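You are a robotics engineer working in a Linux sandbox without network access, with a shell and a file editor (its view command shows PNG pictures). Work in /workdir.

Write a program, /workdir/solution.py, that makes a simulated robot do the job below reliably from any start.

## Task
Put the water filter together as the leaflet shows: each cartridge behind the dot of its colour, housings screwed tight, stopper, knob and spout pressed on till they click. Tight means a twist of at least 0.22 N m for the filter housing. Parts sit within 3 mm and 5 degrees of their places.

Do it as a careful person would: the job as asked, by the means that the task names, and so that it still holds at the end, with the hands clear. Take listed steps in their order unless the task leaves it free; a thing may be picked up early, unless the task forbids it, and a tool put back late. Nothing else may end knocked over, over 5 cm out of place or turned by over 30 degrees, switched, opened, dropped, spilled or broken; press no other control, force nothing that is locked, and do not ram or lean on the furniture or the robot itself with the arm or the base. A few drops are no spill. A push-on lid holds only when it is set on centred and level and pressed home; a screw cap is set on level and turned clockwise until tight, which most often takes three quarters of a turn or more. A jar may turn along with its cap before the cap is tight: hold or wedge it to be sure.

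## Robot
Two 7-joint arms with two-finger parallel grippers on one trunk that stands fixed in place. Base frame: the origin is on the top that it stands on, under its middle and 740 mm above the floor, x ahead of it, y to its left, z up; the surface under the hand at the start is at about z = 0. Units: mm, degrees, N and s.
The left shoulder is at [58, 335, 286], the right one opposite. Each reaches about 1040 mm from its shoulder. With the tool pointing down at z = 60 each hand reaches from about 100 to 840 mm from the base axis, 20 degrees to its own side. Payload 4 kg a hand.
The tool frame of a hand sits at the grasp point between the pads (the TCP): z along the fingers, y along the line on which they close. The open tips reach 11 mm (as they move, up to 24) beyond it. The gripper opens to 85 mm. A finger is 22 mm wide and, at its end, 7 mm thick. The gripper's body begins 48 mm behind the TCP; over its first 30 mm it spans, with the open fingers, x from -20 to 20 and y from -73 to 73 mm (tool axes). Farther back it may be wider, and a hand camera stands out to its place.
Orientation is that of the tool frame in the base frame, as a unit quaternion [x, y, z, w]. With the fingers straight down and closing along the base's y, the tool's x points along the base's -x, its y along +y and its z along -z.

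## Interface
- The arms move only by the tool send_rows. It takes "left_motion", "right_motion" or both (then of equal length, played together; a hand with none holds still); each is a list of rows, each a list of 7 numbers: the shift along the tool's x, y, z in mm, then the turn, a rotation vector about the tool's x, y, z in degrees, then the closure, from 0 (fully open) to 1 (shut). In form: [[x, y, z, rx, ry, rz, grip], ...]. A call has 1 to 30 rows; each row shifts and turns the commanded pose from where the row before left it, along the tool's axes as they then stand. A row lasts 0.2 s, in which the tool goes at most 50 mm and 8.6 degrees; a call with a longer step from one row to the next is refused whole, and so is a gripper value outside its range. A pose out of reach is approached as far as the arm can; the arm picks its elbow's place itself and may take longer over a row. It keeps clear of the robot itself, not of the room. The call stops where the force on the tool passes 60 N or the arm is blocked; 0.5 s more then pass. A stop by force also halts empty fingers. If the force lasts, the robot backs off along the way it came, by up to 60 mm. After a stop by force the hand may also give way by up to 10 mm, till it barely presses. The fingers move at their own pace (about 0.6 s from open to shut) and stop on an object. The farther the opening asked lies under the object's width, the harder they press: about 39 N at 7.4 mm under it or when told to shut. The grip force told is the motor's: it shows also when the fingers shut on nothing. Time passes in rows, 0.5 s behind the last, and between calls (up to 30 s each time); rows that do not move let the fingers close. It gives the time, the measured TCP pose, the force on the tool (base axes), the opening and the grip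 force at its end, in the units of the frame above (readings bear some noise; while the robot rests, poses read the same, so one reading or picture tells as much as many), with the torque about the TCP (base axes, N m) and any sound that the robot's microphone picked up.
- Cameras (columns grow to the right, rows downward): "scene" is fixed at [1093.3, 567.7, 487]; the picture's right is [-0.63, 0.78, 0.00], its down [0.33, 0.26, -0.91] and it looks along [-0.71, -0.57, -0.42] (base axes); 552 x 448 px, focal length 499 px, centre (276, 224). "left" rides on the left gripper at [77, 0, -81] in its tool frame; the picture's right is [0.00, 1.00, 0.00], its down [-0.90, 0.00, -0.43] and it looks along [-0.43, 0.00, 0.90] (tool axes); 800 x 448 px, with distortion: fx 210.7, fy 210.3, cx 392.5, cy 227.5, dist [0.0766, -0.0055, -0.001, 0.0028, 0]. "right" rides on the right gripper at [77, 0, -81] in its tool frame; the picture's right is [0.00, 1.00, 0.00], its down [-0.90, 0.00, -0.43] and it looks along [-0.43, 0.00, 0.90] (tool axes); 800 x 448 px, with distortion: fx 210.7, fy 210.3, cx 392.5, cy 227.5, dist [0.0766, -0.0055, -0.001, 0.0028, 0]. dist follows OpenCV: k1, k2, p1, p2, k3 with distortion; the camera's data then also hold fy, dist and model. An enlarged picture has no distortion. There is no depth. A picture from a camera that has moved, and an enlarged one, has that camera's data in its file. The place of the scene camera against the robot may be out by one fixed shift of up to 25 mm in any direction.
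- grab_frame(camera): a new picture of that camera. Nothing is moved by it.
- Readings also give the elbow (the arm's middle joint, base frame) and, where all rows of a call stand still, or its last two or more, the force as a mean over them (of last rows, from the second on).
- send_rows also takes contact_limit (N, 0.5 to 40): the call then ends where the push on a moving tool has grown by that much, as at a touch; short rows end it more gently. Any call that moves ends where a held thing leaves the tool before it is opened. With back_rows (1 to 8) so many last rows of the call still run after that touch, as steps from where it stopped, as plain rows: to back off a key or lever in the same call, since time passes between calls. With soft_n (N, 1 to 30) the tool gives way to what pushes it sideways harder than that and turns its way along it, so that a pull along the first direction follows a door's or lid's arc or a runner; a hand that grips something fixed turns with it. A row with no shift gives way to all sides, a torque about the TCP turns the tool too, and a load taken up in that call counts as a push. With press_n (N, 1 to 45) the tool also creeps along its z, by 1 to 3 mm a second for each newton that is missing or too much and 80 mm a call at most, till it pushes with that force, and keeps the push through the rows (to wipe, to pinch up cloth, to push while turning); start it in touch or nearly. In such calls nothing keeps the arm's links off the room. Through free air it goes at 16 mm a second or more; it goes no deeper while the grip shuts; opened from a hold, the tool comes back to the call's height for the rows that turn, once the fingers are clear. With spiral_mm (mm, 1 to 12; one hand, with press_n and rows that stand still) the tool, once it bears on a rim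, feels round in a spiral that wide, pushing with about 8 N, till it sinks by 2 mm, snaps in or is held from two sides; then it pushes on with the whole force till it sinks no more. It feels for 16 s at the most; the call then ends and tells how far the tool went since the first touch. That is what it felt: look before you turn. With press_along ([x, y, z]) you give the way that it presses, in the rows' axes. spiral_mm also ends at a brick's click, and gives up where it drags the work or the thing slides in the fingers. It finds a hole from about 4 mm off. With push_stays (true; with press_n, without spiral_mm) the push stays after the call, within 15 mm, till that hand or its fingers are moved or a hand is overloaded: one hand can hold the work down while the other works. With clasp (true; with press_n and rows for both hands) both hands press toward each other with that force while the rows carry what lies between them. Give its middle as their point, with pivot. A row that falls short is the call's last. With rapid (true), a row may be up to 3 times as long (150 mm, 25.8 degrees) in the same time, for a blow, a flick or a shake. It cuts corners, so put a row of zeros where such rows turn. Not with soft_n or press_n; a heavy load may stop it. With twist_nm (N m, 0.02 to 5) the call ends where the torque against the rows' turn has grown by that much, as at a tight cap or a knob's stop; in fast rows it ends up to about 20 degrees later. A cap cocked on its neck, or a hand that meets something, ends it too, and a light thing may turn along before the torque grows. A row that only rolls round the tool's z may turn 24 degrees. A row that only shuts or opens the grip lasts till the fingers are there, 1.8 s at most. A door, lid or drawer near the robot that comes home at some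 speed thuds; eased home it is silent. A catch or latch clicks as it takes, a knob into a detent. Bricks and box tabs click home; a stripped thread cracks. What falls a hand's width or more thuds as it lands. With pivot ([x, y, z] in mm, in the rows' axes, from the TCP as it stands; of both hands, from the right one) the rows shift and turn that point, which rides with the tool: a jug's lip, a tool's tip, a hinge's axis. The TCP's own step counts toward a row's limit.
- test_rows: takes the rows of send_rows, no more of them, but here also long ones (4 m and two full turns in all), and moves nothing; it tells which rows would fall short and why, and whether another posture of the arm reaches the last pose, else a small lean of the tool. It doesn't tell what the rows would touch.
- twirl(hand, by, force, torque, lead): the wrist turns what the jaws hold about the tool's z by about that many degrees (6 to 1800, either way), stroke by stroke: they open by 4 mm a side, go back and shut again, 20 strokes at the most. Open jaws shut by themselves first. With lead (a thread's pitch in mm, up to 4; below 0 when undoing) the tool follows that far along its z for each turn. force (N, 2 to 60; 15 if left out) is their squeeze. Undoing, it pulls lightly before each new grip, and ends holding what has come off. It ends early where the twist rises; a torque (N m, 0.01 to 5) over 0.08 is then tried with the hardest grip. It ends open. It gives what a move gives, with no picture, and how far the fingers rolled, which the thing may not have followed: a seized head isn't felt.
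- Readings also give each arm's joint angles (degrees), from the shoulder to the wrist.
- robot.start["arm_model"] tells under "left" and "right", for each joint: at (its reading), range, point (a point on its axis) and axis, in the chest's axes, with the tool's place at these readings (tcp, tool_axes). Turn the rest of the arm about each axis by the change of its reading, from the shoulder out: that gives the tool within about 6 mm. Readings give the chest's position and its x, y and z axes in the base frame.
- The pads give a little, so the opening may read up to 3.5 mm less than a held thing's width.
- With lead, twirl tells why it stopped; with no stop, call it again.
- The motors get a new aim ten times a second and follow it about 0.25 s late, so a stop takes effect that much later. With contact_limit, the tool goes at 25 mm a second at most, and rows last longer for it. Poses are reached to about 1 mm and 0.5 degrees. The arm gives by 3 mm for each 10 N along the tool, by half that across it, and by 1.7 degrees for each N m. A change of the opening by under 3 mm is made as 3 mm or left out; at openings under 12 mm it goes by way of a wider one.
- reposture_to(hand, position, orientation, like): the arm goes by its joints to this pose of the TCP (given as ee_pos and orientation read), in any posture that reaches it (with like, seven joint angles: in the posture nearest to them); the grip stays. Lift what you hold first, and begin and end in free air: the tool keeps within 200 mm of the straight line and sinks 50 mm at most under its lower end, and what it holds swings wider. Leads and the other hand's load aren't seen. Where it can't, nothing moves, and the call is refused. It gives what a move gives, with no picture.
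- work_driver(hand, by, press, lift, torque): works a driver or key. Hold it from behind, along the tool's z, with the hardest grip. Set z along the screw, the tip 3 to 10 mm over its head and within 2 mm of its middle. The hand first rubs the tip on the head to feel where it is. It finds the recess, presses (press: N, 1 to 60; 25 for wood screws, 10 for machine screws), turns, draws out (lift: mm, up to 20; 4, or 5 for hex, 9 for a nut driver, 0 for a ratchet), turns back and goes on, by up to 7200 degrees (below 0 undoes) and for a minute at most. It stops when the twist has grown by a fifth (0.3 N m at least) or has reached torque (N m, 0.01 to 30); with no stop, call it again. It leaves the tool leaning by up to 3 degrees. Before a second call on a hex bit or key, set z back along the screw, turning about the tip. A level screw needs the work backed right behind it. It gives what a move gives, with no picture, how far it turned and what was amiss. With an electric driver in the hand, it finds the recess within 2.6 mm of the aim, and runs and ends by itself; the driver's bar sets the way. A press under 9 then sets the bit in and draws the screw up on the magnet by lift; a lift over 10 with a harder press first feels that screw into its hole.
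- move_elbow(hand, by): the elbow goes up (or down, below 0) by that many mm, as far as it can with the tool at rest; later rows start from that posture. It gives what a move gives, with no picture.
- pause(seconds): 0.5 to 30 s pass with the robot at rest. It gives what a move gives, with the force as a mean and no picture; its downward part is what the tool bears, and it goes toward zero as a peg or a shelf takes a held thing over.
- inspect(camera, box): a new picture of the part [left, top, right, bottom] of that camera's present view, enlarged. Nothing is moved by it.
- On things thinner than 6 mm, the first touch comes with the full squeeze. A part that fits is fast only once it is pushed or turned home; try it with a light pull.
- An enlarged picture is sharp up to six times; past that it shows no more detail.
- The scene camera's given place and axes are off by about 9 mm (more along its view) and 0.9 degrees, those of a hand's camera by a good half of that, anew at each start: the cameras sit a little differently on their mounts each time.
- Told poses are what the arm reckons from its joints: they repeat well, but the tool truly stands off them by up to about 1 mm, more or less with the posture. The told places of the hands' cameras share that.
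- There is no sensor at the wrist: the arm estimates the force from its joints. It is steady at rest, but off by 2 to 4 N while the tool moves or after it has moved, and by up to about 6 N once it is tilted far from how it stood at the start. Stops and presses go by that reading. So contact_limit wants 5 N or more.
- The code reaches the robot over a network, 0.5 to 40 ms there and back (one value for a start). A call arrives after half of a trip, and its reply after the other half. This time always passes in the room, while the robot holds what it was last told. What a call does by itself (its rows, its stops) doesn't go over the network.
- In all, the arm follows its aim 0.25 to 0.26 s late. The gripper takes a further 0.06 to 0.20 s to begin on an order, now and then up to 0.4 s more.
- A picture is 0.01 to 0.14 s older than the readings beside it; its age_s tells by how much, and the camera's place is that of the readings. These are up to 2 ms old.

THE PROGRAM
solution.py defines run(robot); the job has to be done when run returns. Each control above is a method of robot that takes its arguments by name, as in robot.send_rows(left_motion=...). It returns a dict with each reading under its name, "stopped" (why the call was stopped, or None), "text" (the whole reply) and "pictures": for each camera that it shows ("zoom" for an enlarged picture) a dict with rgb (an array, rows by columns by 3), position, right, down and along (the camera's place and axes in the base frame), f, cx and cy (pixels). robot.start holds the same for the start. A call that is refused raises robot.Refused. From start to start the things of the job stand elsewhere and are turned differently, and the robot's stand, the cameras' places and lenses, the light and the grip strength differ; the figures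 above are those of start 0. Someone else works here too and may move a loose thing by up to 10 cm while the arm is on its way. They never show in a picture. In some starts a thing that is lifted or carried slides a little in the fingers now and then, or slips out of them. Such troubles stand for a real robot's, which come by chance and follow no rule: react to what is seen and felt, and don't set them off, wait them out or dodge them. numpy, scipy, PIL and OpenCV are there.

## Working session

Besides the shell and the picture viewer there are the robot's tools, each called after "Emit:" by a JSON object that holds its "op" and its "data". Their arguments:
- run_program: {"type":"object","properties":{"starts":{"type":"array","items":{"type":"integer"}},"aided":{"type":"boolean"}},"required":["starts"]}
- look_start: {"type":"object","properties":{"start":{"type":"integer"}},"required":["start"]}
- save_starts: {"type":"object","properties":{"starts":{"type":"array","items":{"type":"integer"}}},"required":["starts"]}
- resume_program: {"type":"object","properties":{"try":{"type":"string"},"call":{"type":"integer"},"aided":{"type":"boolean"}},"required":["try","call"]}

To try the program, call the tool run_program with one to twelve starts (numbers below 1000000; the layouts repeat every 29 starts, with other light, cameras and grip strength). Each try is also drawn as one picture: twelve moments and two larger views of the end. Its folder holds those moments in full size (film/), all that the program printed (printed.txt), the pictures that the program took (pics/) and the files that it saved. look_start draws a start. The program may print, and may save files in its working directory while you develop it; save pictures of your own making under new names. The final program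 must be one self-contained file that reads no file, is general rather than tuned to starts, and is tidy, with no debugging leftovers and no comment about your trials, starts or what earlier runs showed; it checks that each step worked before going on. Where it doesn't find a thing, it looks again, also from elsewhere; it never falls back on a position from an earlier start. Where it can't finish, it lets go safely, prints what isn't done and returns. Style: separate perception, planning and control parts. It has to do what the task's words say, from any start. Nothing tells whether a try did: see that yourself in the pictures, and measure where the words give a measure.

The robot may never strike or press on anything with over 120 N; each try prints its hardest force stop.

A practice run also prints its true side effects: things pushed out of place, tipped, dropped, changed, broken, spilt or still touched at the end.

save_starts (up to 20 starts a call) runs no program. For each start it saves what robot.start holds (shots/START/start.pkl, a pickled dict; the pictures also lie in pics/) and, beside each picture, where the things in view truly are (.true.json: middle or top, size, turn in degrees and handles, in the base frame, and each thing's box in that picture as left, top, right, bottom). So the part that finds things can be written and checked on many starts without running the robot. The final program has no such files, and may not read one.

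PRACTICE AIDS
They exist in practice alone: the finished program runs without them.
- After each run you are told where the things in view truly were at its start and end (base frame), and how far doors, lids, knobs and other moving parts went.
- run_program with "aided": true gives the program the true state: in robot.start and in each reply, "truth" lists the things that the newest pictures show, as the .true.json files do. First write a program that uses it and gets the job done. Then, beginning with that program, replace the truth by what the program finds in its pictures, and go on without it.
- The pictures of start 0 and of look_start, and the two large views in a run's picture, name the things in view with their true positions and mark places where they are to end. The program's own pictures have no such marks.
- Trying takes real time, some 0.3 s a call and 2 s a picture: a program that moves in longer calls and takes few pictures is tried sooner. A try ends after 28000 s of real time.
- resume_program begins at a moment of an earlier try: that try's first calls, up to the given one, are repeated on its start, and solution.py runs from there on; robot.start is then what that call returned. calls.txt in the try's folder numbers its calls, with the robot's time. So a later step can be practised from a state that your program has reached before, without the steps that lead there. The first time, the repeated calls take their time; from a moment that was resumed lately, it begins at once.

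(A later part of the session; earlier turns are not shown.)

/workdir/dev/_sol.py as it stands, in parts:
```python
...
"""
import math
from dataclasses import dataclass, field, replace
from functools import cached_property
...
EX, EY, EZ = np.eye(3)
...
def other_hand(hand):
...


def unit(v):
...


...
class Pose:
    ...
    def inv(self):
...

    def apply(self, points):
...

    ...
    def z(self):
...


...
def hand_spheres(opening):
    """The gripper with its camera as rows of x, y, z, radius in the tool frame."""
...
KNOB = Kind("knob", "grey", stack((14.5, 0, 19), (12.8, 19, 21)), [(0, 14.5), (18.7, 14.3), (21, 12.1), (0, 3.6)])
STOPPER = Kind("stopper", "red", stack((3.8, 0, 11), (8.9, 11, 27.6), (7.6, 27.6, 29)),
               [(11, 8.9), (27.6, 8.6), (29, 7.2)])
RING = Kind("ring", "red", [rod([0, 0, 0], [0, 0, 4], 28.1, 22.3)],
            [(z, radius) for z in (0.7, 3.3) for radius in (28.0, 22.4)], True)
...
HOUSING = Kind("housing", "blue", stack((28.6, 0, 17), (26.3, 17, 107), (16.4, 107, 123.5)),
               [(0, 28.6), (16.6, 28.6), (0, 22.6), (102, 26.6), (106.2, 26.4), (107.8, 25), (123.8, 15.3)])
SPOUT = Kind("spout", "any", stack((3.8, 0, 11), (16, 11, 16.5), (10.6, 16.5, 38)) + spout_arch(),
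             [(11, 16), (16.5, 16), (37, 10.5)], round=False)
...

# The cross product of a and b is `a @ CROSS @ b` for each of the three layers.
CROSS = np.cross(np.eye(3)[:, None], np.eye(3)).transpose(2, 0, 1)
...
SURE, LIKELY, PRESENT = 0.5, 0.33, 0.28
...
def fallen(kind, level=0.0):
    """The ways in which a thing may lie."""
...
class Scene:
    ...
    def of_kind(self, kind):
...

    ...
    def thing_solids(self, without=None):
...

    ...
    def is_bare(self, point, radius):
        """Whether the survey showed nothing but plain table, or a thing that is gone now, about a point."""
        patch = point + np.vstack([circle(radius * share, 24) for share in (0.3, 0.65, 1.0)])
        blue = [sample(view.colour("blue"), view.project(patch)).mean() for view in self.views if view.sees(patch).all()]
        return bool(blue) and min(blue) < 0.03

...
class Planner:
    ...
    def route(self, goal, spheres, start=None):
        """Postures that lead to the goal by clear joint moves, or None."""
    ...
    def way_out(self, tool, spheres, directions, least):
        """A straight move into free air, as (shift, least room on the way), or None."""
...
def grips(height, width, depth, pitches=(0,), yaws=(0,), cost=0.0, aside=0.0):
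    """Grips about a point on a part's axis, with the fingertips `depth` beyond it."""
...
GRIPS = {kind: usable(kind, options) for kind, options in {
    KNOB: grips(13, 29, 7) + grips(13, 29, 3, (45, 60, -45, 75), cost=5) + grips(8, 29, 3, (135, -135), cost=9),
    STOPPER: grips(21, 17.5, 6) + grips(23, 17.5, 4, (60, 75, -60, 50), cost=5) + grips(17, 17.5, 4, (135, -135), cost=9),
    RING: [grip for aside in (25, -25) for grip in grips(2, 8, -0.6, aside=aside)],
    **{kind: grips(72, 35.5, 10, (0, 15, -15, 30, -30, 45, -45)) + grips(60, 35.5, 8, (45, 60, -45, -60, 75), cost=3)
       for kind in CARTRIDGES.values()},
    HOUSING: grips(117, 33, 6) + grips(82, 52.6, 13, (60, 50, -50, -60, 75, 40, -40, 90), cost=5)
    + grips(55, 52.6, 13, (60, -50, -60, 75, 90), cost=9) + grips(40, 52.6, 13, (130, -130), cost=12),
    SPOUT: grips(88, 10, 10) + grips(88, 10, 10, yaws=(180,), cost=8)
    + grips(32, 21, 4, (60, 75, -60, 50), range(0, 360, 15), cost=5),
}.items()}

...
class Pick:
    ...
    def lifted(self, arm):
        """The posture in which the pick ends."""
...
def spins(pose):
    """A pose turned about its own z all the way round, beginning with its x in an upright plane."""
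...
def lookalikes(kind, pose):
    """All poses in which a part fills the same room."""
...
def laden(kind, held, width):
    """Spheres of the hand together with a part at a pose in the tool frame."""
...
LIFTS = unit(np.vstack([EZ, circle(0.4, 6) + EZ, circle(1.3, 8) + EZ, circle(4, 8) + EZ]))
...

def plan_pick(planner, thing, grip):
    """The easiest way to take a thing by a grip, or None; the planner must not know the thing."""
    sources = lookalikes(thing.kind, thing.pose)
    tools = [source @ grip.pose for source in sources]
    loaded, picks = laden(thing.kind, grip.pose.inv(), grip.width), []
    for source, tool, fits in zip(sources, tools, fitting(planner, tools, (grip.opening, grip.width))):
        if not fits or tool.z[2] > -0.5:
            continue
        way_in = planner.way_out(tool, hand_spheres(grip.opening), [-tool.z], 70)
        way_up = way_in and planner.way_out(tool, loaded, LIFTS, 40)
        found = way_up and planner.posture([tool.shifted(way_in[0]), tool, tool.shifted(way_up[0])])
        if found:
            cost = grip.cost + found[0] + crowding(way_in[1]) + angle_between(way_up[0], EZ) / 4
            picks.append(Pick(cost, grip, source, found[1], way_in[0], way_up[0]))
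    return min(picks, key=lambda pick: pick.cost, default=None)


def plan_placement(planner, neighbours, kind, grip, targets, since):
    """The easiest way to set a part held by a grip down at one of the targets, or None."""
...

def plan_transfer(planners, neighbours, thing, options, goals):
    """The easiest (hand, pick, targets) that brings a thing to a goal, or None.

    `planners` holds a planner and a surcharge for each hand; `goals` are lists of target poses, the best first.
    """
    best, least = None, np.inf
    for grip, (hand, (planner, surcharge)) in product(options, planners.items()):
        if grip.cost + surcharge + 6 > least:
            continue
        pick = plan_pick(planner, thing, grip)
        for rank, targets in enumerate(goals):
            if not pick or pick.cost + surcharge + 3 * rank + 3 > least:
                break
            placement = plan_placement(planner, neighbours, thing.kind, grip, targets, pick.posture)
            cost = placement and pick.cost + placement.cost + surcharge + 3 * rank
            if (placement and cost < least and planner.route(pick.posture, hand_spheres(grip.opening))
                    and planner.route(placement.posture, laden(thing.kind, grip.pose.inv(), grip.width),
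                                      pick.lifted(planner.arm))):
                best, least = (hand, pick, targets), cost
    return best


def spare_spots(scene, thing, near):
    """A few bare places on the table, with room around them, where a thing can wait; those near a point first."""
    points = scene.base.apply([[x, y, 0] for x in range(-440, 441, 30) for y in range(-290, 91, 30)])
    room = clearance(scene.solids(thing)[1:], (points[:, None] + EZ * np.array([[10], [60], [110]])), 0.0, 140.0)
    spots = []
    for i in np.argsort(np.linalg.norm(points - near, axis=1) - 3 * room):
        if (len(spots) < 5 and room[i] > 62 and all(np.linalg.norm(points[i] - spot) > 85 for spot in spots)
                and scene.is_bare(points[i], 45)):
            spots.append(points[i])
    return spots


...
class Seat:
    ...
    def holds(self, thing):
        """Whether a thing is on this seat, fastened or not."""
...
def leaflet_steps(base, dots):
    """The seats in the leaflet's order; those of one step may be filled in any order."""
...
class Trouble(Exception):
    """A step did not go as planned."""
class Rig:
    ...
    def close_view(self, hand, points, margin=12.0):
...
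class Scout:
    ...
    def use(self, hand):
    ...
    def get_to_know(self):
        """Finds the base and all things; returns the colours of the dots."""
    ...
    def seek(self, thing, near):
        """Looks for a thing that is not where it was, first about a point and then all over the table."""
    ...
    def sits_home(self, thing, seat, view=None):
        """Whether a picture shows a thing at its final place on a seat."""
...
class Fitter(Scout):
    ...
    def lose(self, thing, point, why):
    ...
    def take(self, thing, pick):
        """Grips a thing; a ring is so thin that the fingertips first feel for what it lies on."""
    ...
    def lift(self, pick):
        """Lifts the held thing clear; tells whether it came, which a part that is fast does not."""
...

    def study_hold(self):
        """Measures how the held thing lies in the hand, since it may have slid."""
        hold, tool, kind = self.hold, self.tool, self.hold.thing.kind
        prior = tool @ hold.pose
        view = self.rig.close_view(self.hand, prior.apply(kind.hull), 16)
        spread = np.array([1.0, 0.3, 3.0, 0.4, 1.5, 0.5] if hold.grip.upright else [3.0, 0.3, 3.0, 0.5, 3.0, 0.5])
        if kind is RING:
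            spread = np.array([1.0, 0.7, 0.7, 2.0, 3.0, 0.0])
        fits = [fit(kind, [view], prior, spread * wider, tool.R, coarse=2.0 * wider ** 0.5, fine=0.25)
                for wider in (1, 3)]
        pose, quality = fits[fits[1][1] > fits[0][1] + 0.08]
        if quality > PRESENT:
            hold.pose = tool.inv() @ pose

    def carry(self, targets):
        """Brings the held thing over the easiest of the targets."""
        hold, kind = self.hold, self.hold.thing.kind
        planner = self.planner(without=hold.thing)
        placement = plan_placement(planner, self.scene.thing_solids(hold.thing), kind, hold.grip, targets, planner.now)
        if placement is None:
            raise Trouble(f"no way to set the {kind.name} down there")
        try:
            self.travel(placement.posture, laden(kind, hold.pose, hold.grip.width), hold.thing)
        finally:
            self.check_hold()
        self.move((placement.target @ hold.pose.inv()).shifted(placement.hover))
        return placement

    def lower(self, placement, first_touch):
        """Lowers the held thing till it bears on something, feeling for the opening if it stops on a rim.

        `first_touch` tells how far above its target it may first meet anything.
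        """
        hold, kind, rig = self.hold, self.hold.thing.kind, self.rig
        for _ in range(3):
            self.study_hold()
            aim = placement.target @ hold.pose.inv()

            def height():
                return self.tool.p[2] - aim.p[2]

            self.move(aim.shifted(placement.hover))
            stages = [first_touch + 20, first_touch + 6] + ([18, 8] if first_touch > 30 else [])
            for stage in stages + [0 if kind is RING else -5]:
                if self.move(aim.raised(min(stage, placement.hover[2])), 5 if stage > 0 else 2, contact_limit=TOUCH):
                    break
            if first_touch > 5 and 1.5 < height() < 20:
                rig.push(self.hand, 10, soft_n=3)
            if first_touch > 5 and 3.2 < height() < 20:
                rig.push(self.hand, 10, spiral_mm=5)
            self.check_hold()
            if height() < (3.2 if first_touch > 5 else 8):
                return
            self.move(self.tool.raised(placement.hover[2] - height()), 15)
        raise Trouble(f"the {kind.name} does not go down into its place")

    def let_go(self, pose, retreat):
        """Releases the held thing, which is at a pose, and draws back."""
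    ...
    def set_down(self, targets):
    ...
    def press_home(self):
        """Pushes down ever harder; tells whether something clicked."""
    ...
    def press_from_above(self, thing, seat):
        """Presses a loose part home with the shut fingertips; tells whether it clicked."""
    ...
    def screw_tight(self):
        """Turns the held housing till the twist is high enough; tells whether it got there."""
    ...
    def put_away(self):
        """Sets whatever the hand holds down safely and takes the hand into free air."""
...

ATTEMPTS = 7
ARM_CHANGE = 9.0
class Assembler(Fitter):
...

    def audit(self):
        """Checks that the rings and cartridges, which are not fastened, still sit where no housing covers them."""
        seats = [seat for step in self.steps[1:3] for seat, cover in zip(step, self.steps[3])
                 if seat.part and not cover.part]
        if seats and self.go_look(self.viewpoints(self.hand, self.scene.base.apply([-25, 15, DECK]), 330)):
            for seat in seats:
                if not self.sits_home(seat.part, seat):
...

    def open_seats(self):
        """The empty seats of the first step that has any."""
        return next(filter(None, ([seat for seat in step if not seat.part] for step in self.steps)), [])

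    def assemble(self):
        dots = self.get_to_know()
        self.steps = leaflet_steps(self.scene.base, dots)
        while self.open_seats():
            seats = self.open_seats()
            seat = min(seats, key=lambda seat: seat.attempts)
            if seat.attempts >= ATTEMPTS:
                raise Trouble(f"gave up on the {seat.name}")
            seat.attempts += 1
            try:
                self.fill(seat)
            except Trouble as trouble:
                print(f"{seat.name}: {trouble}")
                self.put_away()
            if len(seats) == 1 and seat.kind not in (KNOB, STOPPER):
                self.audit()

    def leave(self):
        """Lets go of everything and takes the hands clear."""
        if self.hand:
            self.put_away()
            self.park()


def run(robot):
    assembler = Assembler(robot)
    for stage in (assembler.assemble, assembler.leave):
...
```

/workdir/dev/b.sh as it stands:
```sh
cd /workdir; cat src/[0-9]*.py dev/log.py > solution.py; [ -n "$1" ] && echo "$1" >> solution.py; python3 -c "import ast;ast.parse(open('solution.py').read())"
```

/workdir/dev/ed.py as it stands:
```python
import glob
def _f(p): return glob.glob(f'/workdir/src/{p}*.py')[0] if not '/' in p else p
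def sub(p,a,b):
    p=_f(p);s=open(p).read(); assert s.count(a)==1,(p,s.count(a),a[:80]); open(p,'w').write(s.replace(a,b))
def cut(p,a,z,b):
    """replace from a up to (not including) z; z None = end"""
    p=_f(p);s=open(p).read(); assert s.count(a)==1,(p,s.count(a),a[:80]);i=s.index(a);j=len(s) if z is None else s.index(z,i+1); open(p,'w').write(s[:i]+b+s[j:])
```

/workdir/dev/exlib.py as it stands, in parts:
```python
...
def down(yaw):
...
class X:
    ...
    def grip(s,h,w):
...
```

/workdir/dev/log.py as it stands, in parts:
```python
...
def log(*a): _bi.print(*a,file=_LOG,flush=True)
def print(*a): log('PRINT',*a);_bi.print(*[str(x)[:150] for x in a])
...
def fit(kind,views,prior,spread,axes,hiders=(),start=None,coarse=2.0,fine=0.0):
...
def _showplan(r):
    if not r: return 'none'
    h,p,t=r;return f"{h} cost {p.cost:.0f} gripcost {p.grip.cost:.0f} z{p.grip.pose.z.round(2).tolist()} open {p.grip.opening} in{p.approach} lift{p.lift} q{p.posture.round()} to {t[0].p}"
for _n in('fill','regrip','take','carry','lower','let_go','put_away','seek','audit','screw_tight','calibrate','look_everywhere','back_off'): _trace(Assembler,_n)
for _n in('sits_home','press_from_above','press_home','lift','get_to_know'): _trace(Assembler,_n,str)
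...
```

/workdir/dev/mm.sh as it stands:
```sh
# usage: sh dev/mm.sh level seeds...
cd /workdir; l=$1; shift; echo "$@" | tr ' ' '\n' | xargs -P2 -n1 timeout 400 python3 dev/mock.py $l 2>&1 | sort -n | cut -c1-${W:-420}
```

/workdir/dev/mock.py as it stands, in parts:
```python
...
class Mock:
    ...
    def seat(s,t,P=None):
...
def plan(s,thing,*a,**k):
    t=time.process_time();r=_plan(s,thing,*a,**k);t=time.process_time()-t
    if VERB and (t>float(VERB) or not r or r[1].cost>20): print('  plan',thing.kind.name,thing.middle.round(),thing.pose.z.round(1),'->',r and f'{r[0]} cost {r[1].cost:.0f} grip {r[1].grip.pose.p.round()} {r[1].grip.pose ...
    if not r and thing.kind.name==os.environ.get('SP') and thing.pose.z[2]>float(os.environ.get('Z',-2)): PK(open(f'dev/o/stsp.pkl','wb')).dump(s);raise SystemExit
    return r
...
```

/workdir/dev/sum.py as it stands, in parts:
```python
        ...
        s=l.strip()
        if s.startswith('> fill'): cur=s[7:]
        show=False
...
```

```bash
cd /workdir; cat > dev/e1.py <<'EOF'
from ed import *
sub('00','import math\n','import heapq\nimport math\nfrom collections import Counter\n')
sub('12','# The cross product of a and b is `a @ CROSS @ b` for each of the three layers.','# Layer i of CROSS gives component i of the cross product of a and b as `a @ layer @ b`.')
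sub('23','''"""Whether the survey showed nothing but plain table, or a thing that is gone now, about a point."""''','''"""Whether the survey saw the table about a point, and the blue hose does not run there."""''')
sub('32','''    HOUSING: grips(117, 33, 6) + grips(82,''','''    HOUSING: grips(117, 33, 6) + grips(119, 33, 4, (15, -15, 30, -30), cost=14)
    + grips(82,''')
sub('32','''def plan_pick(planner, thing, grip):
    """The easiest way to take a thing by a grip, or None; the planner must not know the thing."""''','''def plan_pick(planner, thing, grip, lifting=True):
    """The easiest way to take a thing by a grip, or None; the planner must not know the thing."""''')
sub('32','''        way_up = way_in and planner.way_out(tool, loaded, LIFTS, 40)
''','''        way_up = way_in and (planner.way_out(tool, loaded, LIFTS, 40) if lifting else (EZ, np.inf))
''')
cut('32','def plan_transfer(','def spare_spots','''def plan_transfer(planners, surcharge, neighbours, thing, options, goals):
    """The easiest (hand, pick, targets) that brings a thing to a goal, or None.

    `planners` holds a planner for each hand, and `surcharge` rates a hand with a grip. `goals` are lists of
    target poses, the best first; with None in their place the thing is only gripped where it is.
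    """
    def work_out(hand, grip):
        """Yields (cost, None) before each slow step, so that the most promising way is always pursued first."""
        planner, extra = planners[hand], surcharge(hand, grip)
        yield extra + grip.cost + 6, None
        pick = plan_pick(planner, thing, grip, goals is not None)
        if not pick:
            return
        for rank, targets in enumerate([None] if goals is None else goals):
            cost = extra + pick.cost + 3 * rank
            yield cost + 3, None
            placement = targets and plan_placement(planner, neighbours, thing.kind, grip, targets, pick.posture)
            if targets and not placement:
                continue
            cost += placement.cost if placement else 3
            yield cost, None
            if not planner.route(pick.posture, hand_spheres(grip.opening)):
                return
            if not placement or planner.route(placement.posture, laden(thing.kind, grip.pose.inv(), grip.width),
                                              pick.lifted(planner.arm)):
                yield cost, (hand, pick, targets)

    ways = heapq.merge(*(work_out(hand, grip) for grip, hand in product(options, planners)), key=lambda way: way[0])
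    return next((plan for _, plan in ways if plan), None)


''')
cut('42','    def study_hold(self):','    def carry','''    def study_hold(self, freely):
        """Measures how the held thing lies in the hand: whether it has slid down or, `freely`, in any way."""
        hold, tool, kind = self.hold, self.tool, self.hold.thing.kind
        prior, across = tool @ hold.pose, tool.R[:, 1]
        view = self.rig.close_view(self.hand, prior.apply(kind.hull), 16)
        axes = np.c_[unit(np.cross(across, prior.z)), across, prior.z]
        if kind is RING:
            spreads = [[1.0, 1.0, 0.15, 0.2, 0.2, 0], [2.0, 2.0, 1.0, 3.0, 5.0, 0]]
        else:
            spreads = [[0.12, 0.12, slide, 0.08, 0.08, 0.08] for slide in (1.5, 6)] + [[2.5, 0.3, 4, 0.4, 3, 0.5]]
        best, least = prior, PRESENT
        for spread in spreads if freely else spreads[:-1]:
            pose, quality = fit(kind, [view], prior, spread, axes, coarse=2.0 + (spread[2] > 2), fine=0.25)
            if quality > least:
                best, least = pose, quality + 0.05
        hold.pose = tool.inv() @ best

''')
sub('42','''        for _ in range(3):
            self.study_hold()
''','''        for attempt in range(3):
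            self.study_hold(freely=attempt > 0)
''')
cut('50','ATTEMPTS = 7','    def audit','''ATTEMPTS = 10
ARM_CHANGE, SETBACK = 9.0, 12.0     # what a plan costs more with the other arm, and with a grip that has failed
FASTENED = (KNOB, STOPPER, HOUSING, SPOUT)


class Assembler(Fitter):
    """Fills the base's seats in the leaflet's order."""

    def __init__(self, robot):
        super().__init__(robot)
        self.steps, self.setbacks, self.trying = [], Counter(), None

    def plan(self, thing, options, goals):
        def surcharge(hand, grip):
            return ARM_CHANGE * (hand != self.hand) + SETBACK * self.setbacks[thing, hand, grip]

        planners = {hand: self.planner(hand, thing) for hand in (self.hand, other_hand(self.hand))}
        return plan_transfer(planners, surcharge, self.scene.thing_solids(thing), thing, options, goals)

    def plan_mounting(self, thing, seat):
        """A transfer to the seat; a housing is taken by its knob, and the spout from above where it stands."""
        kind = thing.kind
        if kind is SPOUT:
            return (self.plan(thing, [grip for grip in GRIPS[kind] if grip.upright], [[seat.loose]])
                    or not seat.holds(thing) and self.plan(thing, GRIPS[kind], [[seat.loose], spins(seat.loose)]))
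        return self.plan(thing, [grip for grip in GRIPS[kind] if grip.width < 40], [spins(seat.loose)])

    def plan_regrip(self, thing):
        """A transfer to a spare spot, from where a thing can be taken in a better way."""
        kind = thing.kind
        spots = spare_spots(self.scene, thing, thing.middle * [1, 1, 0])
        standing_there = [spins(Pose(spot)) for spot in spots if kind not in (STOPPER, SPOUT)]
        lying_there = [[Pose(spot) @ pose for rest in fallen(kind)[:-1:3] for pose in lookalikes(kind, rest)[::12]]
                       for spot in spots if kind is not RING]
        return (standing_there and self.plan(thing, GRIPS[kind], standing_there)
                or lying_there and self.plan(thing, GRIPS[kind], lying_there))

    def candidates(self, seat):
        """The loose things that can fill a seat, the handiest first."""
        things = [thing for thing in self.scene.of_kind(seat.kind) if not thing.mounted]
        for thing in things:
            if not thing.pose:
                self.seek(thing, self.last_seen.get(thing, self.scene.base.p))
        return sorted(things, key=lambda thing: np.linalg.norm(thing.middle - seat.home.apply(thing.kind.middle))
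                      + 1000 * (abs(thing.pose.z[2]) < 0.9))

    def advance(self, seat):
        """Takes a step toward filling a seat: tightens what is on it, brings a part, or lays one handier."""
        things = self.candidates(seat)
        if seat.kind is HOUSING and seat.holds(things[0]):
            return self.tighten(things[0], seat)
        for thing in things:
            plan = self.plan_mounting(thing, seat)
            if plan:
                return self.mount(thing, seat, *plan)
        for thing in things:
            plan = self.plan_regrip(thing)
            if plan:
                return self.regrip(thing, *plan)
        raise Trouble(f"no way to take the {seat.kind.name}")

    def seize(self, thing, hand, pick):
        self.trying = thing, hand, pick.grip
        self.use(hand)
        self.take(thing, pick)

    def regrip(self, thing, hand, pick, targets):
        self.seize(thing, hand, pick)
        if not self.lift(pick):
            self.let_go(thing.pose, pick.approach)
            raise Trouble(f"the {thing.kind.name} is caught on something")
        self.set_down(targets)

    def mount(self, thing, seat, hand, pick, targets):
        """Brings a thing to its seat and fastens it, unless that takes another grip."""
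        kind, seated = thing.kind, seat.holds(thing)
        self.seize(thing, hand, pick)
        if not self.lift(pick):
            self.let_go(thing.pose, pick.approach)
            if not seated:
                raise Trouble(f"the {kind.name} is caught on something")
            return self.approve(thing, seat, True)
        placement, clicks = self.carry(targets), self.rig.clicks
        self.lower(placement, seat.mouth.p[2] - seat.loose.p[2])
        fast = self.rig.clicks > clicks
        if kind in (HOUSING, SPOUT) and not pick.grip.upright:
            return self.let_go(placement.target, placement.retreat)
        if kind is HOUSING:
            fast = self.screw_tight()
        elif kind is SPOUT:
            fast = fast or self.press_home()
        self.let_go(placement.target, placement.retreat)
        if kind in (KNOB, STOPPER):
            fast = fast or self.press_from_above(thing, seat)
        return self.approve(thing, seat, fast)

    def tighten(self, thing, seat):
        """Grips a housing that stands on its seat from above and screws it down."""
        plan = self.plan(thing, [grip for grip in GRIPS[HOUSING] if grip.upright], None)
        if not plan:
            raise Trouble("no way to turn the housing")
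        hand, pick, _ = plan
        self.seize(thing, hand, pick)
        fast = self.screw_tight()
        self.let_go(thing.pose, pick.approach)
        self.approve(thing, seat, fast)

    def approve(self, thing, seat, fast):
        """Counts a seat as filled if the part is seen in its place and, where it has to be, is fast."""
        if not self.sits_home(thing, seat):
            self.lose(thing, seat.home.p, "does not sit in its place")
        if not fast and thing.kind in FASTENED:
            raise Trouble(f"the {thing.kind.name} is not fast yet")
        thing.pose, thing.mounted, seat.part = seat.home, True, thing

''')
cut('50','    def open_seats(self):','    def leave','''    def open_seats(self):
        """The empty seats of the first step that has any."""
        return next(filter(None, ([seat for seat in step if not seat.part] for step in self.steps)), [])

    def next_seat(self):
        """An open seat on which a loose part waits, else the one that has been tried least."""
        def taken(seat):
            return any(thing.pose and seat.holds(thing) for thing in self.scene.of_kind(seat.kind))

        return min(self.open_seats(), key=lambda seat: seat.attempts - 3 * taken(seat))

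    def assemble(self):
        dots = self.get_to_know()
        self.steps = leaflet_steps(self.scene.base, dots)
        while self.open_seats():
            seat, self.trying = self.next_seat(), None
            if seat.attempts >= ATTEMPTS:
                raise Trouble(f"gave up on the {seat.name}")
            seat.attempts += 1
            try:
                self.advance(seat)
            except Trouble as trouble:
                print(f"{seat.name}: {trouble}")
                self.setbacks[self.trying] += 1
                self.put_away()
            step = next(step for step in self.steps if seat in step)
            if all(other.part for other in step) and seat.kind not in (KNOB, STOPPER):
                self.audit()

''')
sub('/workdir/dev/log.py',"('fill','regrip',","('advance','tighten','regrip',")
sub('/workdir/dev/log.py',"to {t[0].p}","to {t and t[0].p}")
sub('/workdir/dev/sum.py',"if s.startswith('> fill'): cur=s[7:]","if s.startswith('> advance'): cur=s[10:]")
sub('/workdir/dev/mock.py',"to {r[2][0].p.round()} {r[2][0].z.round(1)}","to {r[2] and r[2][0].p.round()} {r[2] and r[2][0].z.round(1)}")
EOF
PYTHONPATH=dev python3 dev/e1.py && cat dev/lib.py | head -12; time sh dev/mm.sh 0 11 4 1 5 7 8
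```

```text
import glob,pickle,sys,numpy as np,cv2
_src=''.join(open(f).read() for f in sorted(glob.glob('/workdir/src/[0-9]*.py')))
import types,linecache
_m=types.ModuleType('sol');sys.modules['sol']=_m
open('/workdir/dev/_sol.py','w').write(_src)
exec(compile(_src,'/workdir/dev/_sol.py','exec'),_m.__dict__)
globals().update({k:v for k,v in _m.__dict__.items() if not k.startswith('__')})
from mont import mont
np.set_printoptions(precision=2,suppress=True,linewidth=170)
def loadv(f):
    d=pickle.load(open(f if f.endswith('.pkl') else f+'.pkl','rb'))
    v=View(cv2.imdecode(d['png'],1)[...,::-1].astype(np.float32),Pose(*d['pose']),d['focal'],d['centre'],d['dist'],cv2.imdecode(d['mask'],0).astype(np.float32))
1 OK 576s n294 cpu23 invented board
4 OK 710s n368 cpu60 
5 OK 663s n342 cpu31 
7 OK 587s n297 cpu23 
8 OK 623s n330 cpu36 
11 OK 682s n357 cpu34 
real	2m3.269s
user	3m31.787s
sys	0m0.495s
```

```bash
cd /workdir; time sh dev/mm.sh 0 0 2 3 6 9 10 $(seq 12 28)
```

```text
0 OK 622s n328 cpu33 
2 OK 624s n329 cpu31 
3 OK 647s n342 cpu39 
6 OK 615s n321 cpu28 
9 OK 658s n342 cpu33 
10 OK 678s n347 cpu38 
12 OK 619s n318 cpu28 
13 OK 682s n359 cpu30 
14 OK 614s n327 cpu31 
15 OK 684s n360 cpu41 invented board
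16 FAIL 522s n271 cpu34 spout: no way to take the spout
17 OK 553s n296 cpu27 
18 OK 672s n353 cpu37 invented board
19 OK 632s n326 cpu31 
20 OK 613s n320 cpu33 
21 OK 637s n340 cpu33 
22 FAIL 179s n113 cpu13 invented block; invented board; invented ring; ring behind the orange dot: no way to take the ring
23 OK 609s n318 cpu26 
24 OK 579s n298 cpu27 
25 OK 634s n342 cpu28 
26 OK 618s n328 cpu24 
27 OK 631s n319 cpu20 
28 OK 650s n347 cpu29 
real	6m6.832s
user	11m49.610s
sys	0m1.400s
```

```bash
cd /workdir; python3 dev/dbg.py 16_0 22_0 2>&1 | cut -c1-170 | awk 'NR<=60' | grep -v "^left grip.*{'reach': [0-9]*}$" | head -50
```

```text
== 16_0 spout left {'left': [61.0, 29.0, 19.0, 80.0, -9.0, 72.0, 109.0], 'right': [0.0, -25.0, 0.0, 50.0, 0.0, 105.0, 91.0]} tool [385.01 -49.99 245.52] [-0. -0. -1.]
[344.18 192.87  12.15] [-0.11  0.99 -0.11]
left grip [ 8. 14. 45.] [-0.4 -0.7 -0.6] {'fit': 1}
left grip [ 4. 15. 45.] [-0.2 -0.7 -0.6] {'fit': 1}
left grip [ 0. 16. 45.] [-0.  -0.8 -0.6] {'fit': 1}
left grip [-4. 15. 45.] [ 0.2 -0.7 -0.6] {'fit': 1}
left grip [-8. 14. 45.] [ 0.4 -0.7 -0.6] {'fit': 1}
left grip [13. 13. 42.] [-0.6 -0.6 -0.5] {'fit': 1}
left grip [ 9. 16. 42.] [-0.4 -0.7 -0.5] {'fit': 1}
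left grip [ 5. 17. 42.] [-0.2 -0.8 -0.5] {'fit': 1}
left grip [ 0. 18. 42.] [-0.  -0.9 -0.5] {'fit': 1}
left grip [-5. 17. 42.] [ 0.2 -0.8 -0.5] {'fit': 1}
left grip [-9. 16. 42.] [ 0.4 -0.8 -0.5] {'fit': 1}
left grip [-13.  13.  42.] [ 0.6 -0.6 -0.5] {'fit': 1}
left grip [13. 13. 42.] [-0.6 -0.6 -0.5] {'fit': 1}
left grip [ 9. 16. 42.] [-0.4 -0.7 -0.5] {'fit': 1}
left grip [ 5. 17. 42.] [-0.2 -0.8 -0.5] {'fit': 1}
left grip [ 0. 18. 42.] [-0.  -0.9 -0.5] {'fit': 1}
left grip [-5. 17. 42.] [ 0.2 -0.8 -0.5] {'fit': 1}
left grip [-9. 16. 42.] [ 0.4 -0.7 -0.5] {'fit': 1}
left grip [-13.  13.  42.] [ 0.6 -0.6 -0.5] {'fit': 1}
left grip [14. 14. 37.] [-0.7 -0.7 -0.3] {'fit': 1}
left grip [10. 17. 37.] [-0.5 -0.8 -0.3] {'fit': 1}
left grip [ 5. 19. 37.] [-0.2 -0.9 -0.3] {'fit': 1}
left grip [ 0. 20. 37.] [-0.  -1.  -0.3] {'fit': 1}
left grip [-5. 19. 37.] [ 0.2 -0.9 -0.3] {'fit': 1}
left grip [-10.  17.  37.] [ 0.5 -0.8 -0.3] {'fit': 1}
left grip [-14.  14.  37.] [ 0.7 -0.7 -0.3] {'fit': 1}
right grip [ 8. 14. 45.] [-0.4 -0.7 -0.6] {'fit': 1}
right grip [ 4. 15. 45.] [-0.2 -0.7 -0.6] {'fit': 1}
right grip [ 0. 16. 45.] [-0.  -0.8 -0.6] {'fit': 1}
right grip [-4. 15. 45.] [ 0.2 -0.7 -0.6] {'fit': 1}
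right grip [-8. 14. 45.] [ 0.4 -0.7 -0.6] {'fit': 1}
right grip [13. 13. 42.] [-0.6 -0.6 -0.5] {'fit': 1}
right grip [ 9. 16. 42.] [-0.4 -0.7 -0.5] {'fit': 1}
right grip [ 5. 17. 42.] [-0.2 -0.8 -0.5] {'fit': 1}
right grip [ 0. 18. 42.] [-0.  -0.9 -0.5] {'fit': 1}
right grip [-5. 17. 42.] [ 0.2 -0.8 -0.5] {'fit': 1}
right grip [-9. 16. 42.] [ 0.4 -0.8 -0.5] {'fit': 1}
right grip [-13.  13.  42.] [ 0.6 -0.6 -0.5] {'fit': 1}
right grip [13. 13. 42.] [-0.6 -0.6 -0.5] {'fit': 1}
right grip [ 9. 16. 42.] [-0.4 -0.7 -0.5] {'fit': 1}
right grip [ 5. 17. 42.] [-0.2 -0.8 -0.5] {'fit': 1}
right grip [ 0. 18. 42.] [-0.  -0.9 -0.5] {'fit': 1}
right grip [-5. 17. 42.] [ 0.2 -0.8 -0.5] {'fit': 1}
right grip [-9. 16. 42.] [ 0.4 -0.7 -0.5] {'fit': 1}
right grip [-13.  13.  42.] [ 0.6 -0.6 -0.5] {'fit': 1}
right grip [14. 14. 37.] [-0.7 -0.7 -0.3] {'fit': 1}
right grip [10. 17. 37.] [-0.5 -0.8 -0.3] {'fit': 1}
right grip [ 5. 19. 37.] [-0.2 -0.9 -0.3] {'fit': 1}
```

View /workdir/dev/o/m.png

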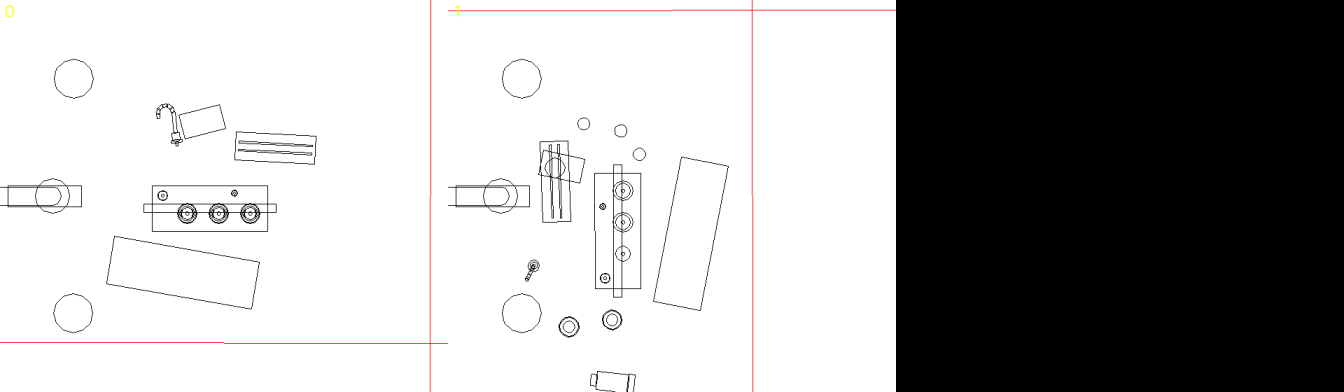

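```bash
cd /workdir; cat > dev/e1.py <<'EOF'
from ed import *
sub('32','''    + grips(32, 21, 4, (60, 75, -60, 50), range(0, 360, 15), cost=5),''','''    + grips(32, 21, 4, (60, 75, -60, 50), range(0, 360, 15), cost=5)
    + grips(62, 9.2, 5, (60, 75, 90), range(0, 360, 15), cost=16) + grips(85, 9.2, 4, (75, 90), range(0, 360, 15), cost=22),''')
EOF
PYTHONPATH=dev python3 dev/e1.py && V=8 sh dev/mm.sh 0 16 27; sh dev/b.sh; cp -r src bak/src_03
```

```text
  plan spout [344. 193.  12.] [-0.1  1.  -0.1] -> None cpu 0
  plan spout [344. 193.  12.] [-0.1  1.  -0.1] -> right cost 50 grip [ 5. 19. 67.] [-0.2 -0.9 -0.3] q[79. 67. 16. 38.  7. 90. 23.] to [315. -63.  20.] [0. 0. 1.] cpu 1
  plan spout [353. 184.  15.] [ 0.4 -0.9 -0.1] -> None cpu 0
  plan spout [353. 184.  15.] [ 0.4 -0.9 -0.1] -> right cost 35 grip [ 5. 17. 42.] [-0.2 -0.8 -0.5] q[  45.   39.    0.  117. -102.   28.  -15.] to [365. -63.  20.] [0. 0. 1.] cpu 1
16 OK 611s n319 cpu22 
27 OK 631s n319 cpu21 
```

Emit:
{"op": "run_program", "data": {"starts": [88,90,91,92,98,99,100,103,109,114], "aided": true}}

```text
start 88: the simulator could not run this start; take another

start 90: the program ran to its end; ended at 1005 s after 471 calls; force stops 0; side effects: none; picture: runs/019_start90/film.png
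truly, at the start (base frame, mm): sealing ring middle [428.0, 420.0, 19.0], turned -118.0 degrees; white cartridge middle [530.0, 323.0, 44.0], turned 69.0 degrees; sealing ring middle [391.0, 351.0, 19.0], turned -118.0 degrees; black cartridge middle [589.0, 262.0, 44.0], turned 54.0 degrees; sealing ring middle [355.0, 283.0, 19.0], turned -118.0 degrees; orange cartridge middle [578.0, 429.0, 44.0], turned 126.0 degrees; filter housing middle [113.0, -24.0, 62.0], turned -133.0 degrees; filter housing middle [229.0, -60.0, 62.0], turned -130.0 degrees; filter housing middle [116.0, -172.0, 27.0], turned -98.0 degrees; filter spout middle [124.0, 112.0, 73.0], turned -168.0 degrees; drain stopper middle [209.0, 130.0, 25.0], turned -168.0 degrees; tap knob middle [285.0, 200.0, 11.0], turned -136.0 degrees; filter leaflet middle [437.0, -132.0, 133.0], turned -129.0 degrees; small block middle [174.0, 123.0, 11.0], turned -168.0 degrees; ribbed board middle [391.0, 351.0, 9.0], turned -118.0 degrees
truly, at the end (base frame, mm): sealing ring middle [342.0, 60.0, 32.0], turned 164.0 degrees; white cartridge middle [470.0, 188.0, 88.0], turned 39.0 degrees; sealing ring middle [407.0, 123.0, 32.0], turned -164.0 degrees; black cartridge middle [407.0, 124.0, 88.0], turned 24.0 degrees; sealing ring middle [469.0, 188.0, 32.0], turned -136.0 degrees; orange cartridge middle [343.0, 61.0, 88.0], turned 52.0 degrees; filter housing middle [407.0, 124.0, 96.0], turned -72.0 degrees; filter housing middle [470.0, 187.0, 96.0], turned -41.0 degrees; filter housing middle [343.0, 60.0, 96.0], turned -152.0 degrees; filter spout middle [291.0, -11.0, 81.0], turned -135.0 degrees; drain stopper middle [397.0, 197.0, 34.0], turned 177.0 degrees; tap knob middle [257.0,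 47.0, 41.0], turned -136.0 degrees
The filter is put together.

start 91: the simulator could not run this start; take another

start 92: the program ran to its end; ended at 1061 s after 514 calls; force stops 0; side effects: none; picture: runs/019_start92/film.png
truly, at the start (base frame, mm): sealing ring middle [185.0, 353.0, 19.0], turned -91.0 degrees; white cartridge middle [279.0, 323.0, 44.0], turned -88.0 degrees; sealing ring middle [183.0, 275.0, 19.0], turned -91.0 degrees; black cartridge middle [355.0, 338.0, 44.0], turned 167.0 degrees; sealing ring middle [181.0, 197.0, 19.0], turned -91.0 degrees; orange cartridge middle [406.0, 394.0, 44.0], turned -10.0 degrees; filter housing middle [224.0, -179.0, 62.0], turned -67.0 degrees; filter housing middle [365.0, -139.0, 27.0], turned -128.0 degrees; filter housing middle [322.0, -291.0, 27.0], turned 97.0 degrees; filter spout middle [105.0, -72.0, 73.0], turned -113.0 degrees; drain stopper middle [139.0, 8.0, 25.0], turned -113.0 degrees; tap knob middle [221.0, 70.0, 11.0], turned 122.0 degrees; filter leaflet middle [545.0, -20.0, 133.0], turned -89.0 degrees; small block middle [126.0, -24.0, 11.0], turned -113.0 degrees
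truly, at the end (base frame, mm): sealing ring middle [351.0, 35.0, 32.0], turned -121.0 degrees; white cartridge middle [349.0, 215.0, 88.0], turned -102.0 degrees; black cartridge middle [350.0, 126.0, 88.0], turned 153.0 degrees; orange cartridge middle [350.0, 35.0, 88.0], turned -115.0 degrees; filter housing middle [350.0, 215.0, 96.0], turned -10.0 degrees; filter housing middle [350.0, 35.0, 96.0], turned 58.0 degrees; filter housing middle [350.0, 125.0, 96.0], turned 148.0 degrees; filter spout middle [363.0, -52.0, 81.0], turned -91.0 degrees; drain stopper middle [292.0, 170.0, 34.0], turned -127.0 degrees; tap knob middle [299.0, -35.0, 41.0], turned 92.0 degrees
stopper: the stopper is a little off where it was
stopper: the stopper is a little off where it was
The filter is put together.

start 98: the simulator could not run this start; take another

start 99: the simulator could not run this start; take another

start 100: the simulator could not run this start; take another

start 103: the program ran to its end; ended at 882 s after 392 calls; force stops 0; side effects: none; picture: runs/019_start103/film.png
truly, at the start (base frame, mm): sealing ring middle [715.0, 132.0, 19.0], turned 177.0 degrees; white cartridge middle [686.0, 44.0, 44.0], turned 154.0 degrees; sealing ring middle [637.0, 136.0, 19.0], turned 177.0 degrees; black cartridge middle [655.0, -124.0, 44.0], turned 155.0 degrees; sealing ring middle [559.0, 141.0, 19.0], turned 177.0 degrees; orange cartridge middle [755.0, 30.0, 44.0], turned -148.0 degrees; filter housing middle [339.0, 104.0, 62.0], turned -164.0 degrees; filter housing middle [228.0, -59.0, 62.0], turned 174.0 degrees; filter housing middle [123.0, -69.0, 62.0], turned -174.0 degrees; filter spout middle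 [334.0, 201.0, 11.0], turned -174.0 degrees; drain stopper middle [462.0, 222.0, 25.0], turned -164.0 degrees; tap knob middle [428.0, 121.0, 11.0], turned 175.0 degrees; filter leaflet middle [368.0, -247.0, 133.0], turned 170.0 degrees; small block middle [428.0, 212.0, 11.0], turned -165.0 degrees; ribbed board middle [637.0, 136.0, 9.0], turned 177.0 degrees
truly, at the end (base frame, mm): sealing ring middle [385.0, -49.0, 32.0], turned 150.0 degrees; white cartridge middle [565.0, -50.0, 88.0], turned 138.0 degrees; sealing ring middle [475.0, -51.0, 32.0], turned 149.0 degrees; black cartridge middle [474.0, -50.0, 88.0], turned 155.0 degrees; sealing ring middle [565.0, -51.0, 32.0], turned 162.0 degrees; orange cartridge middle [384.0, -50.0, 88.0], turned 106.0 degrees; filter housing middle [565.0, -50.0, 96.0], turned -162.0 degrees; filter housing middle [475.0, -50.0, 96.0], turned -158.0 degrees; filter housing middle [385.0, -50.0, 96.0], turned -129.0 degrees; filter spout middle [334.0, 201.0, 11.0], turned -174.0 degrees; drain stopper middle [520.0, 8.0, 34.0], turned -178.0 degrees; tap knob middle [315.0, 1.0, 41.0], turned 175.0 degrees
spout: no way to take the spout
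spout: no way to take the spout
spout: no way to take the spout
spout: no way to take the spout
spout: no way to take the spout
spout: no way to take the spout
spout: no way to take the spout
spout: no way to take the spout
spout: no way to take the spout
spout: no way to take the spout
Stopped: gave up on the spout
Not done: spout.

start 109: the simulator could not run this start; take another

start 114: the simulator could not run this start; take another
```

```bash
cd /workdir; ls runs | tail -14; du -sh runs; df -h /workdir | tail -1; free -m; python3 dev/sum.py runs/019_start90 runs/019_start92 runs/019_start103 | cut -c1-190 | awk '!s[$0]++' | head -70
```

```text
017_start60
017_start63
017_start68
018_start58
019_start100
019_start103
019_start109
019_start114
019_start88
019_start90
019_start91
019_start92
019_start98
019_start99
2.0G	runs
/dev/vda        252G  3.6G   78G   5% /
               total        used        free      shared  buff/cache   available
Mem:            3984         371        3442          13         393        3612
Swap:              0           0           0
== runs/019_start90 END cpu 289
   knob | fit001 knob v1 q0.67 d[ 0.9 -0.3 -0.1] r[0. 0.1 0. ] err[ 1.7 -0.1 -0.6] tilt 0/0
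   knob | fit003 knob v2 q0.69 d[ 0. 0. -0.1] r[ 0. 0. -0.] err[ 1.7 -0. -0.7] tilt 0/0
   ring behi | fit017 ring v1 q0.85 d[-0.4 -0.2 -0.6] r[-0.1 -0.4 -0. ] err[ 1.6 -0.8 -0.6] tilt 0/0
   ring behi | fit028 ring v1 q0.75 d[-0.2 0.2 -0.8] r[ 0.1 -0. -0. ] err[ 1.7 -0.5 -0.8] tilt 0/0
   orange ca | fit047 orange cartridge v1 q0.33 d[0. 0.1 0.7] r[ 0. 0. -0.] err[ 0.2 -1.4 0.7] tilt 0/1
   orange ca | #292 492s send l [344.7, 59.0, 131.5] F[-1.6, 3.5, 10.8] w35.3 {'press_n': 10, 'soft_n': 3}
   orange ca | fit049 ring v1 q0.69 d[-0.2 0. -1. ] r[ 0.1 -0.1 0. ] err[ 1.8 -0.6 -0.9] tilt 0/0
   housing b | fit064 housing v1 q0.41 d[-0. -0.1 -0.5] r[ 0. 0. -0.] err[ 0.7 1.1 -1.1] tilt 0/0
   housing b | < plan none cpu 0
   housing b | < plan none cpu 1
   housing b | > regrip housing left
   housing b | < plan left cost 24 gripcost 14 z[-0.87, 0.0, -0.5] open 68.6 in[-36.7 -14.5 57.8] lift[ 0. 0. 40.] q[ 90. 66. -51. 68. 60. 101. -11.] to [ 209.4 -152.2 0. ] cpu 34
   housing b | fit075 housing v1 q0.22 d[-0. 0. 0.7] r[-0. -0. 0.] err[-2.2 0.4 -1.1] tilt 0/1
   housing b | fit076 housing v1 q0.22 d[-0. 0.1 2.3] r[-0. 0. -0.] err[-2.2 0.4 0.5] tilt 0/1
   spout | fit086 spout v1 q0.58 d[0.1 0.6 1. ] r[-0. -0. 0.] err[1.6 0.8 0.2] tilt 0/0 yaw -135/-135.0
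   spout | > put_away
   spout | PRINT The filter is put together.
== runs/019_start92 END cpu 252
   stopper | fit007 stopper v1 q0.38 d[ 7.3 8.6 -0.1] r[-0. 0. 0.] err[6.9 8.7 0.5] tilt 0/0
   stopper | PRINT stopper: the stopper is a little off where it was
   stopper | > put_away
   stopper | fit008 stopper v1 q0.39 d[-0.3 -2.7 -0. ] r[-0. 0. -0.] err[6.5 6. 0.5] tilt 0/0
   orange ca | fit050 orange cartridge v1 q0.41 d[-0.1 0.2 0.4] r[-0.1 -0. -0. ] err[-0.4 -0.4 1.6] tilt 0/0
   housing b | #406 745s send l [352.8, 45.6, 175.6] F[-3.6, 0.3, 11.4] w32.9 {'press_n': 10, 'soft_n': 3}
   housing b | fit078 housing v1 q0.69 d[ 0.6 -0.8 0.1] r[-0.1 0. -0. ] err[-0.6 -1.6 0.7] tilt 91/91
   housing b | REFUSED reposture_to it found no way there; nothing moved
   spout | fit089 spout v1 q0.63 d[-0.8 1.2 -0.1] r[-0. 0.1 -2.4] err[ 0.4 2.5 -0.3] tilt 0/0 yaw -112/-113.0
   spout | fit090 spout v1 q0.73 d[ 0.3 0.5 -0.1] r[ 0. 0.1 -0.2] err[ 0.7 3. -0.3] tilt 0/0 yaw -112/-113.0
   spout | fit091 spout v2 q0.69 d[ 0.1 0.2 -0.1] r[ 0. 0.1 -0.2] err[ 0.6 2.7 -0.3] tilt 0/0 yaw -112/-113.0
   spout | #504 1037s send l [363.9, -35.3, 127.4] F[-1.1, 1.4, -0.6] w10.1 {'press_n': 10, 'soft_n': 3}
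== runs/019_start103 END cpu 278
   stopper | #115 241s send r [520.2, 7.5, 60.7] F[0.6, -3.1, 2.5] w17.7 {'press_n': 10, 'soft_n': 3}
   orange ca | fit046 orange cartridge v1 q0.39 d[-0.1 0.4 -2.1] r[-0.1 -0.1 0. ] err[ 0.2 1. -0.6] tilt 0/0
   orange ca | fit047 orange cartridge v1 q0.30 d[-0. 0. -2.6] r[-0. -0. -0.] err[ 0.6 0.8 -1.1] tilt 0/0
   housing b | fit070 housing v1 q0.69 d[-0.1 0. -1.1] r[-0. -0. 0.] err[-1.1 1.6 -1.7] tilt 0/0
   housing b | fit071 housing v1 q0.68 d[-0. 0.1 -1.4] r[-0. 0. -0.] err[-1.1 1.6 -2. ] tilt 0/0
   spout | < plan none cpu 0
   spout | < plan none cpu 1
   spout | PRINT spout: no way to take the spout
   spout | PRINT Stopped: gave up on the spout
   spout | PRINT Not done: spout.
```

```bash
cd /workdir; for s in 88 91 98 99 100 109 114; do echo "== $s: $(ls runs/019_start$s | wc -l) files $(ls -la --time-style=full-iso runs/019_start$s | sed -n 2p | cut -c25-70)"; tail -2 runs/019_start$s/log.txt 2>/dev/null | cut -c1-200; done; ls -la --time-style=full-iso runs/019_start90 | grep -v pkl | cut -c25-100; du -sh runs/019_start90/*/ ; ls runs/019_start88
```

```text
== 88: 21 files t   4096 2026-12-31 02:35:36.246318236 +0000 .
> advance knob
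 > seek knob
== 91: 4 files t   4096 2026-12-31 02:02:13.154222476 +0000 .
   find housing [(0.68, [238.0, 25.0, 27.0], 91), (0.59, [240.0, -58.0, 28.0], 91), (0.58, [73.0, -127.0, 27.0], 91)] cpu 81
   find white cartridge [(0.79, [718.0, -42.0, 44.0], 0)] cpu 2
== 98: 4 files t   4096 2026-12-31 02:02:36.462223590 +0000 .
   find ring [(0.7, [644.0, 184.0, 19.0], 0), (0.65, [722.0, 182.0, 19.0], 0), (0.53, [566.0, 187.0, 19.0], 0)] cpu 3
   find stopper [(0.67, [445.0, 100.0, 25.0], 0)] cpu 1
== 99: 4 files t   4096 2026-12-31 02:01:44.338221098 +0000 .
   find ring [(0.73, [563.0, 140.0, 19.0], 0), (0.67, [641.0, 148.0, 19.0], 0), (0.64, [719.0, 156.0, 19.0], 0)] cpu 3
   find stopper [(0.68, [443.0, 194.0, 25.0], 0)] cpu 0
== 100: 15 files t   4096 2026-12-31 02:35:36.246318236 +0000 .
    #70 169s send r [230.0, -62.6, 30.2] F[-1.1, 0.9, -0.6] w45.1 {'contact_limit': 8.0}    
   fit002 knob v1 q0.58 d[0.  0.1 0.6] r[0. 0. 0.] err[-0.4 -0.5  0.2] tilt 0/0
== 109: 15 files t   4096 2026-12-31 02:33:12.378311358 +0000 .
    #70 168s send l [209.5, -151.4, 31.7] F[-1.3, 1.2, 1.0] w45.4 {'contact_limit': 8.0}    
   fit002 knob v1 q0.81 d[-0.3  0.3  0.5] r[0. 0. 0.] err[0.1 0.8 0.3] tilt 0/0
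== 114: 19 files t   4096 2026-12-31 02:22:48.430281530 +0000 .
    #92 193s repo r [460.8, 183.1, 120.7] F[2.7, -0.4, 0.5] w33.1    [52, 56, 1, 50, -1, 74, 113] 
    #93 194s send r [460.9, 182.9, 121.1] F[2.9, -0.4, 0.5] w33.1     

t    4096 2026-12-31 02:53:58.234370918 +0000 .
t    4096 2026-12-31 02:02:37.726223650 +0000 ..
t   10278 1970-01-01 00:00:00.000000000 +0000 calls.txt
t    4096 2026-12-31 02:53:58.138370913 +0000 film
t 1314231 1970-01-01 00:00:00.000000000 +0000 film.png
t   47493 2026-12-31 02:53:25.122369335 +0000 log.txt
t   12288 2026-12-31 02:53:19.758369079 +0000 pics
t      28 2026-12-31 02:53:25.114369335 +0000 printed.txt
t  105533 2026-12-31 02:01:42.796723524 +0000 solution.py
2.7M	runs/019_start90/film/
47M	runs/019_start90/pics/
fit001.pkl
fit002.pkl
fit003.pkl
fit004.pkl
fit005.pkl
fit006.pkl
fit007.pkl
fit008.pkl
log.txt
pics
printed.txt
solution.py
wide0.pkl
wide1.pkl
wide2.pkl
wide3.pkl
wide4.pkl
wide5.pkl
wide6.pkl
wide7.pkl
world.pkl
```

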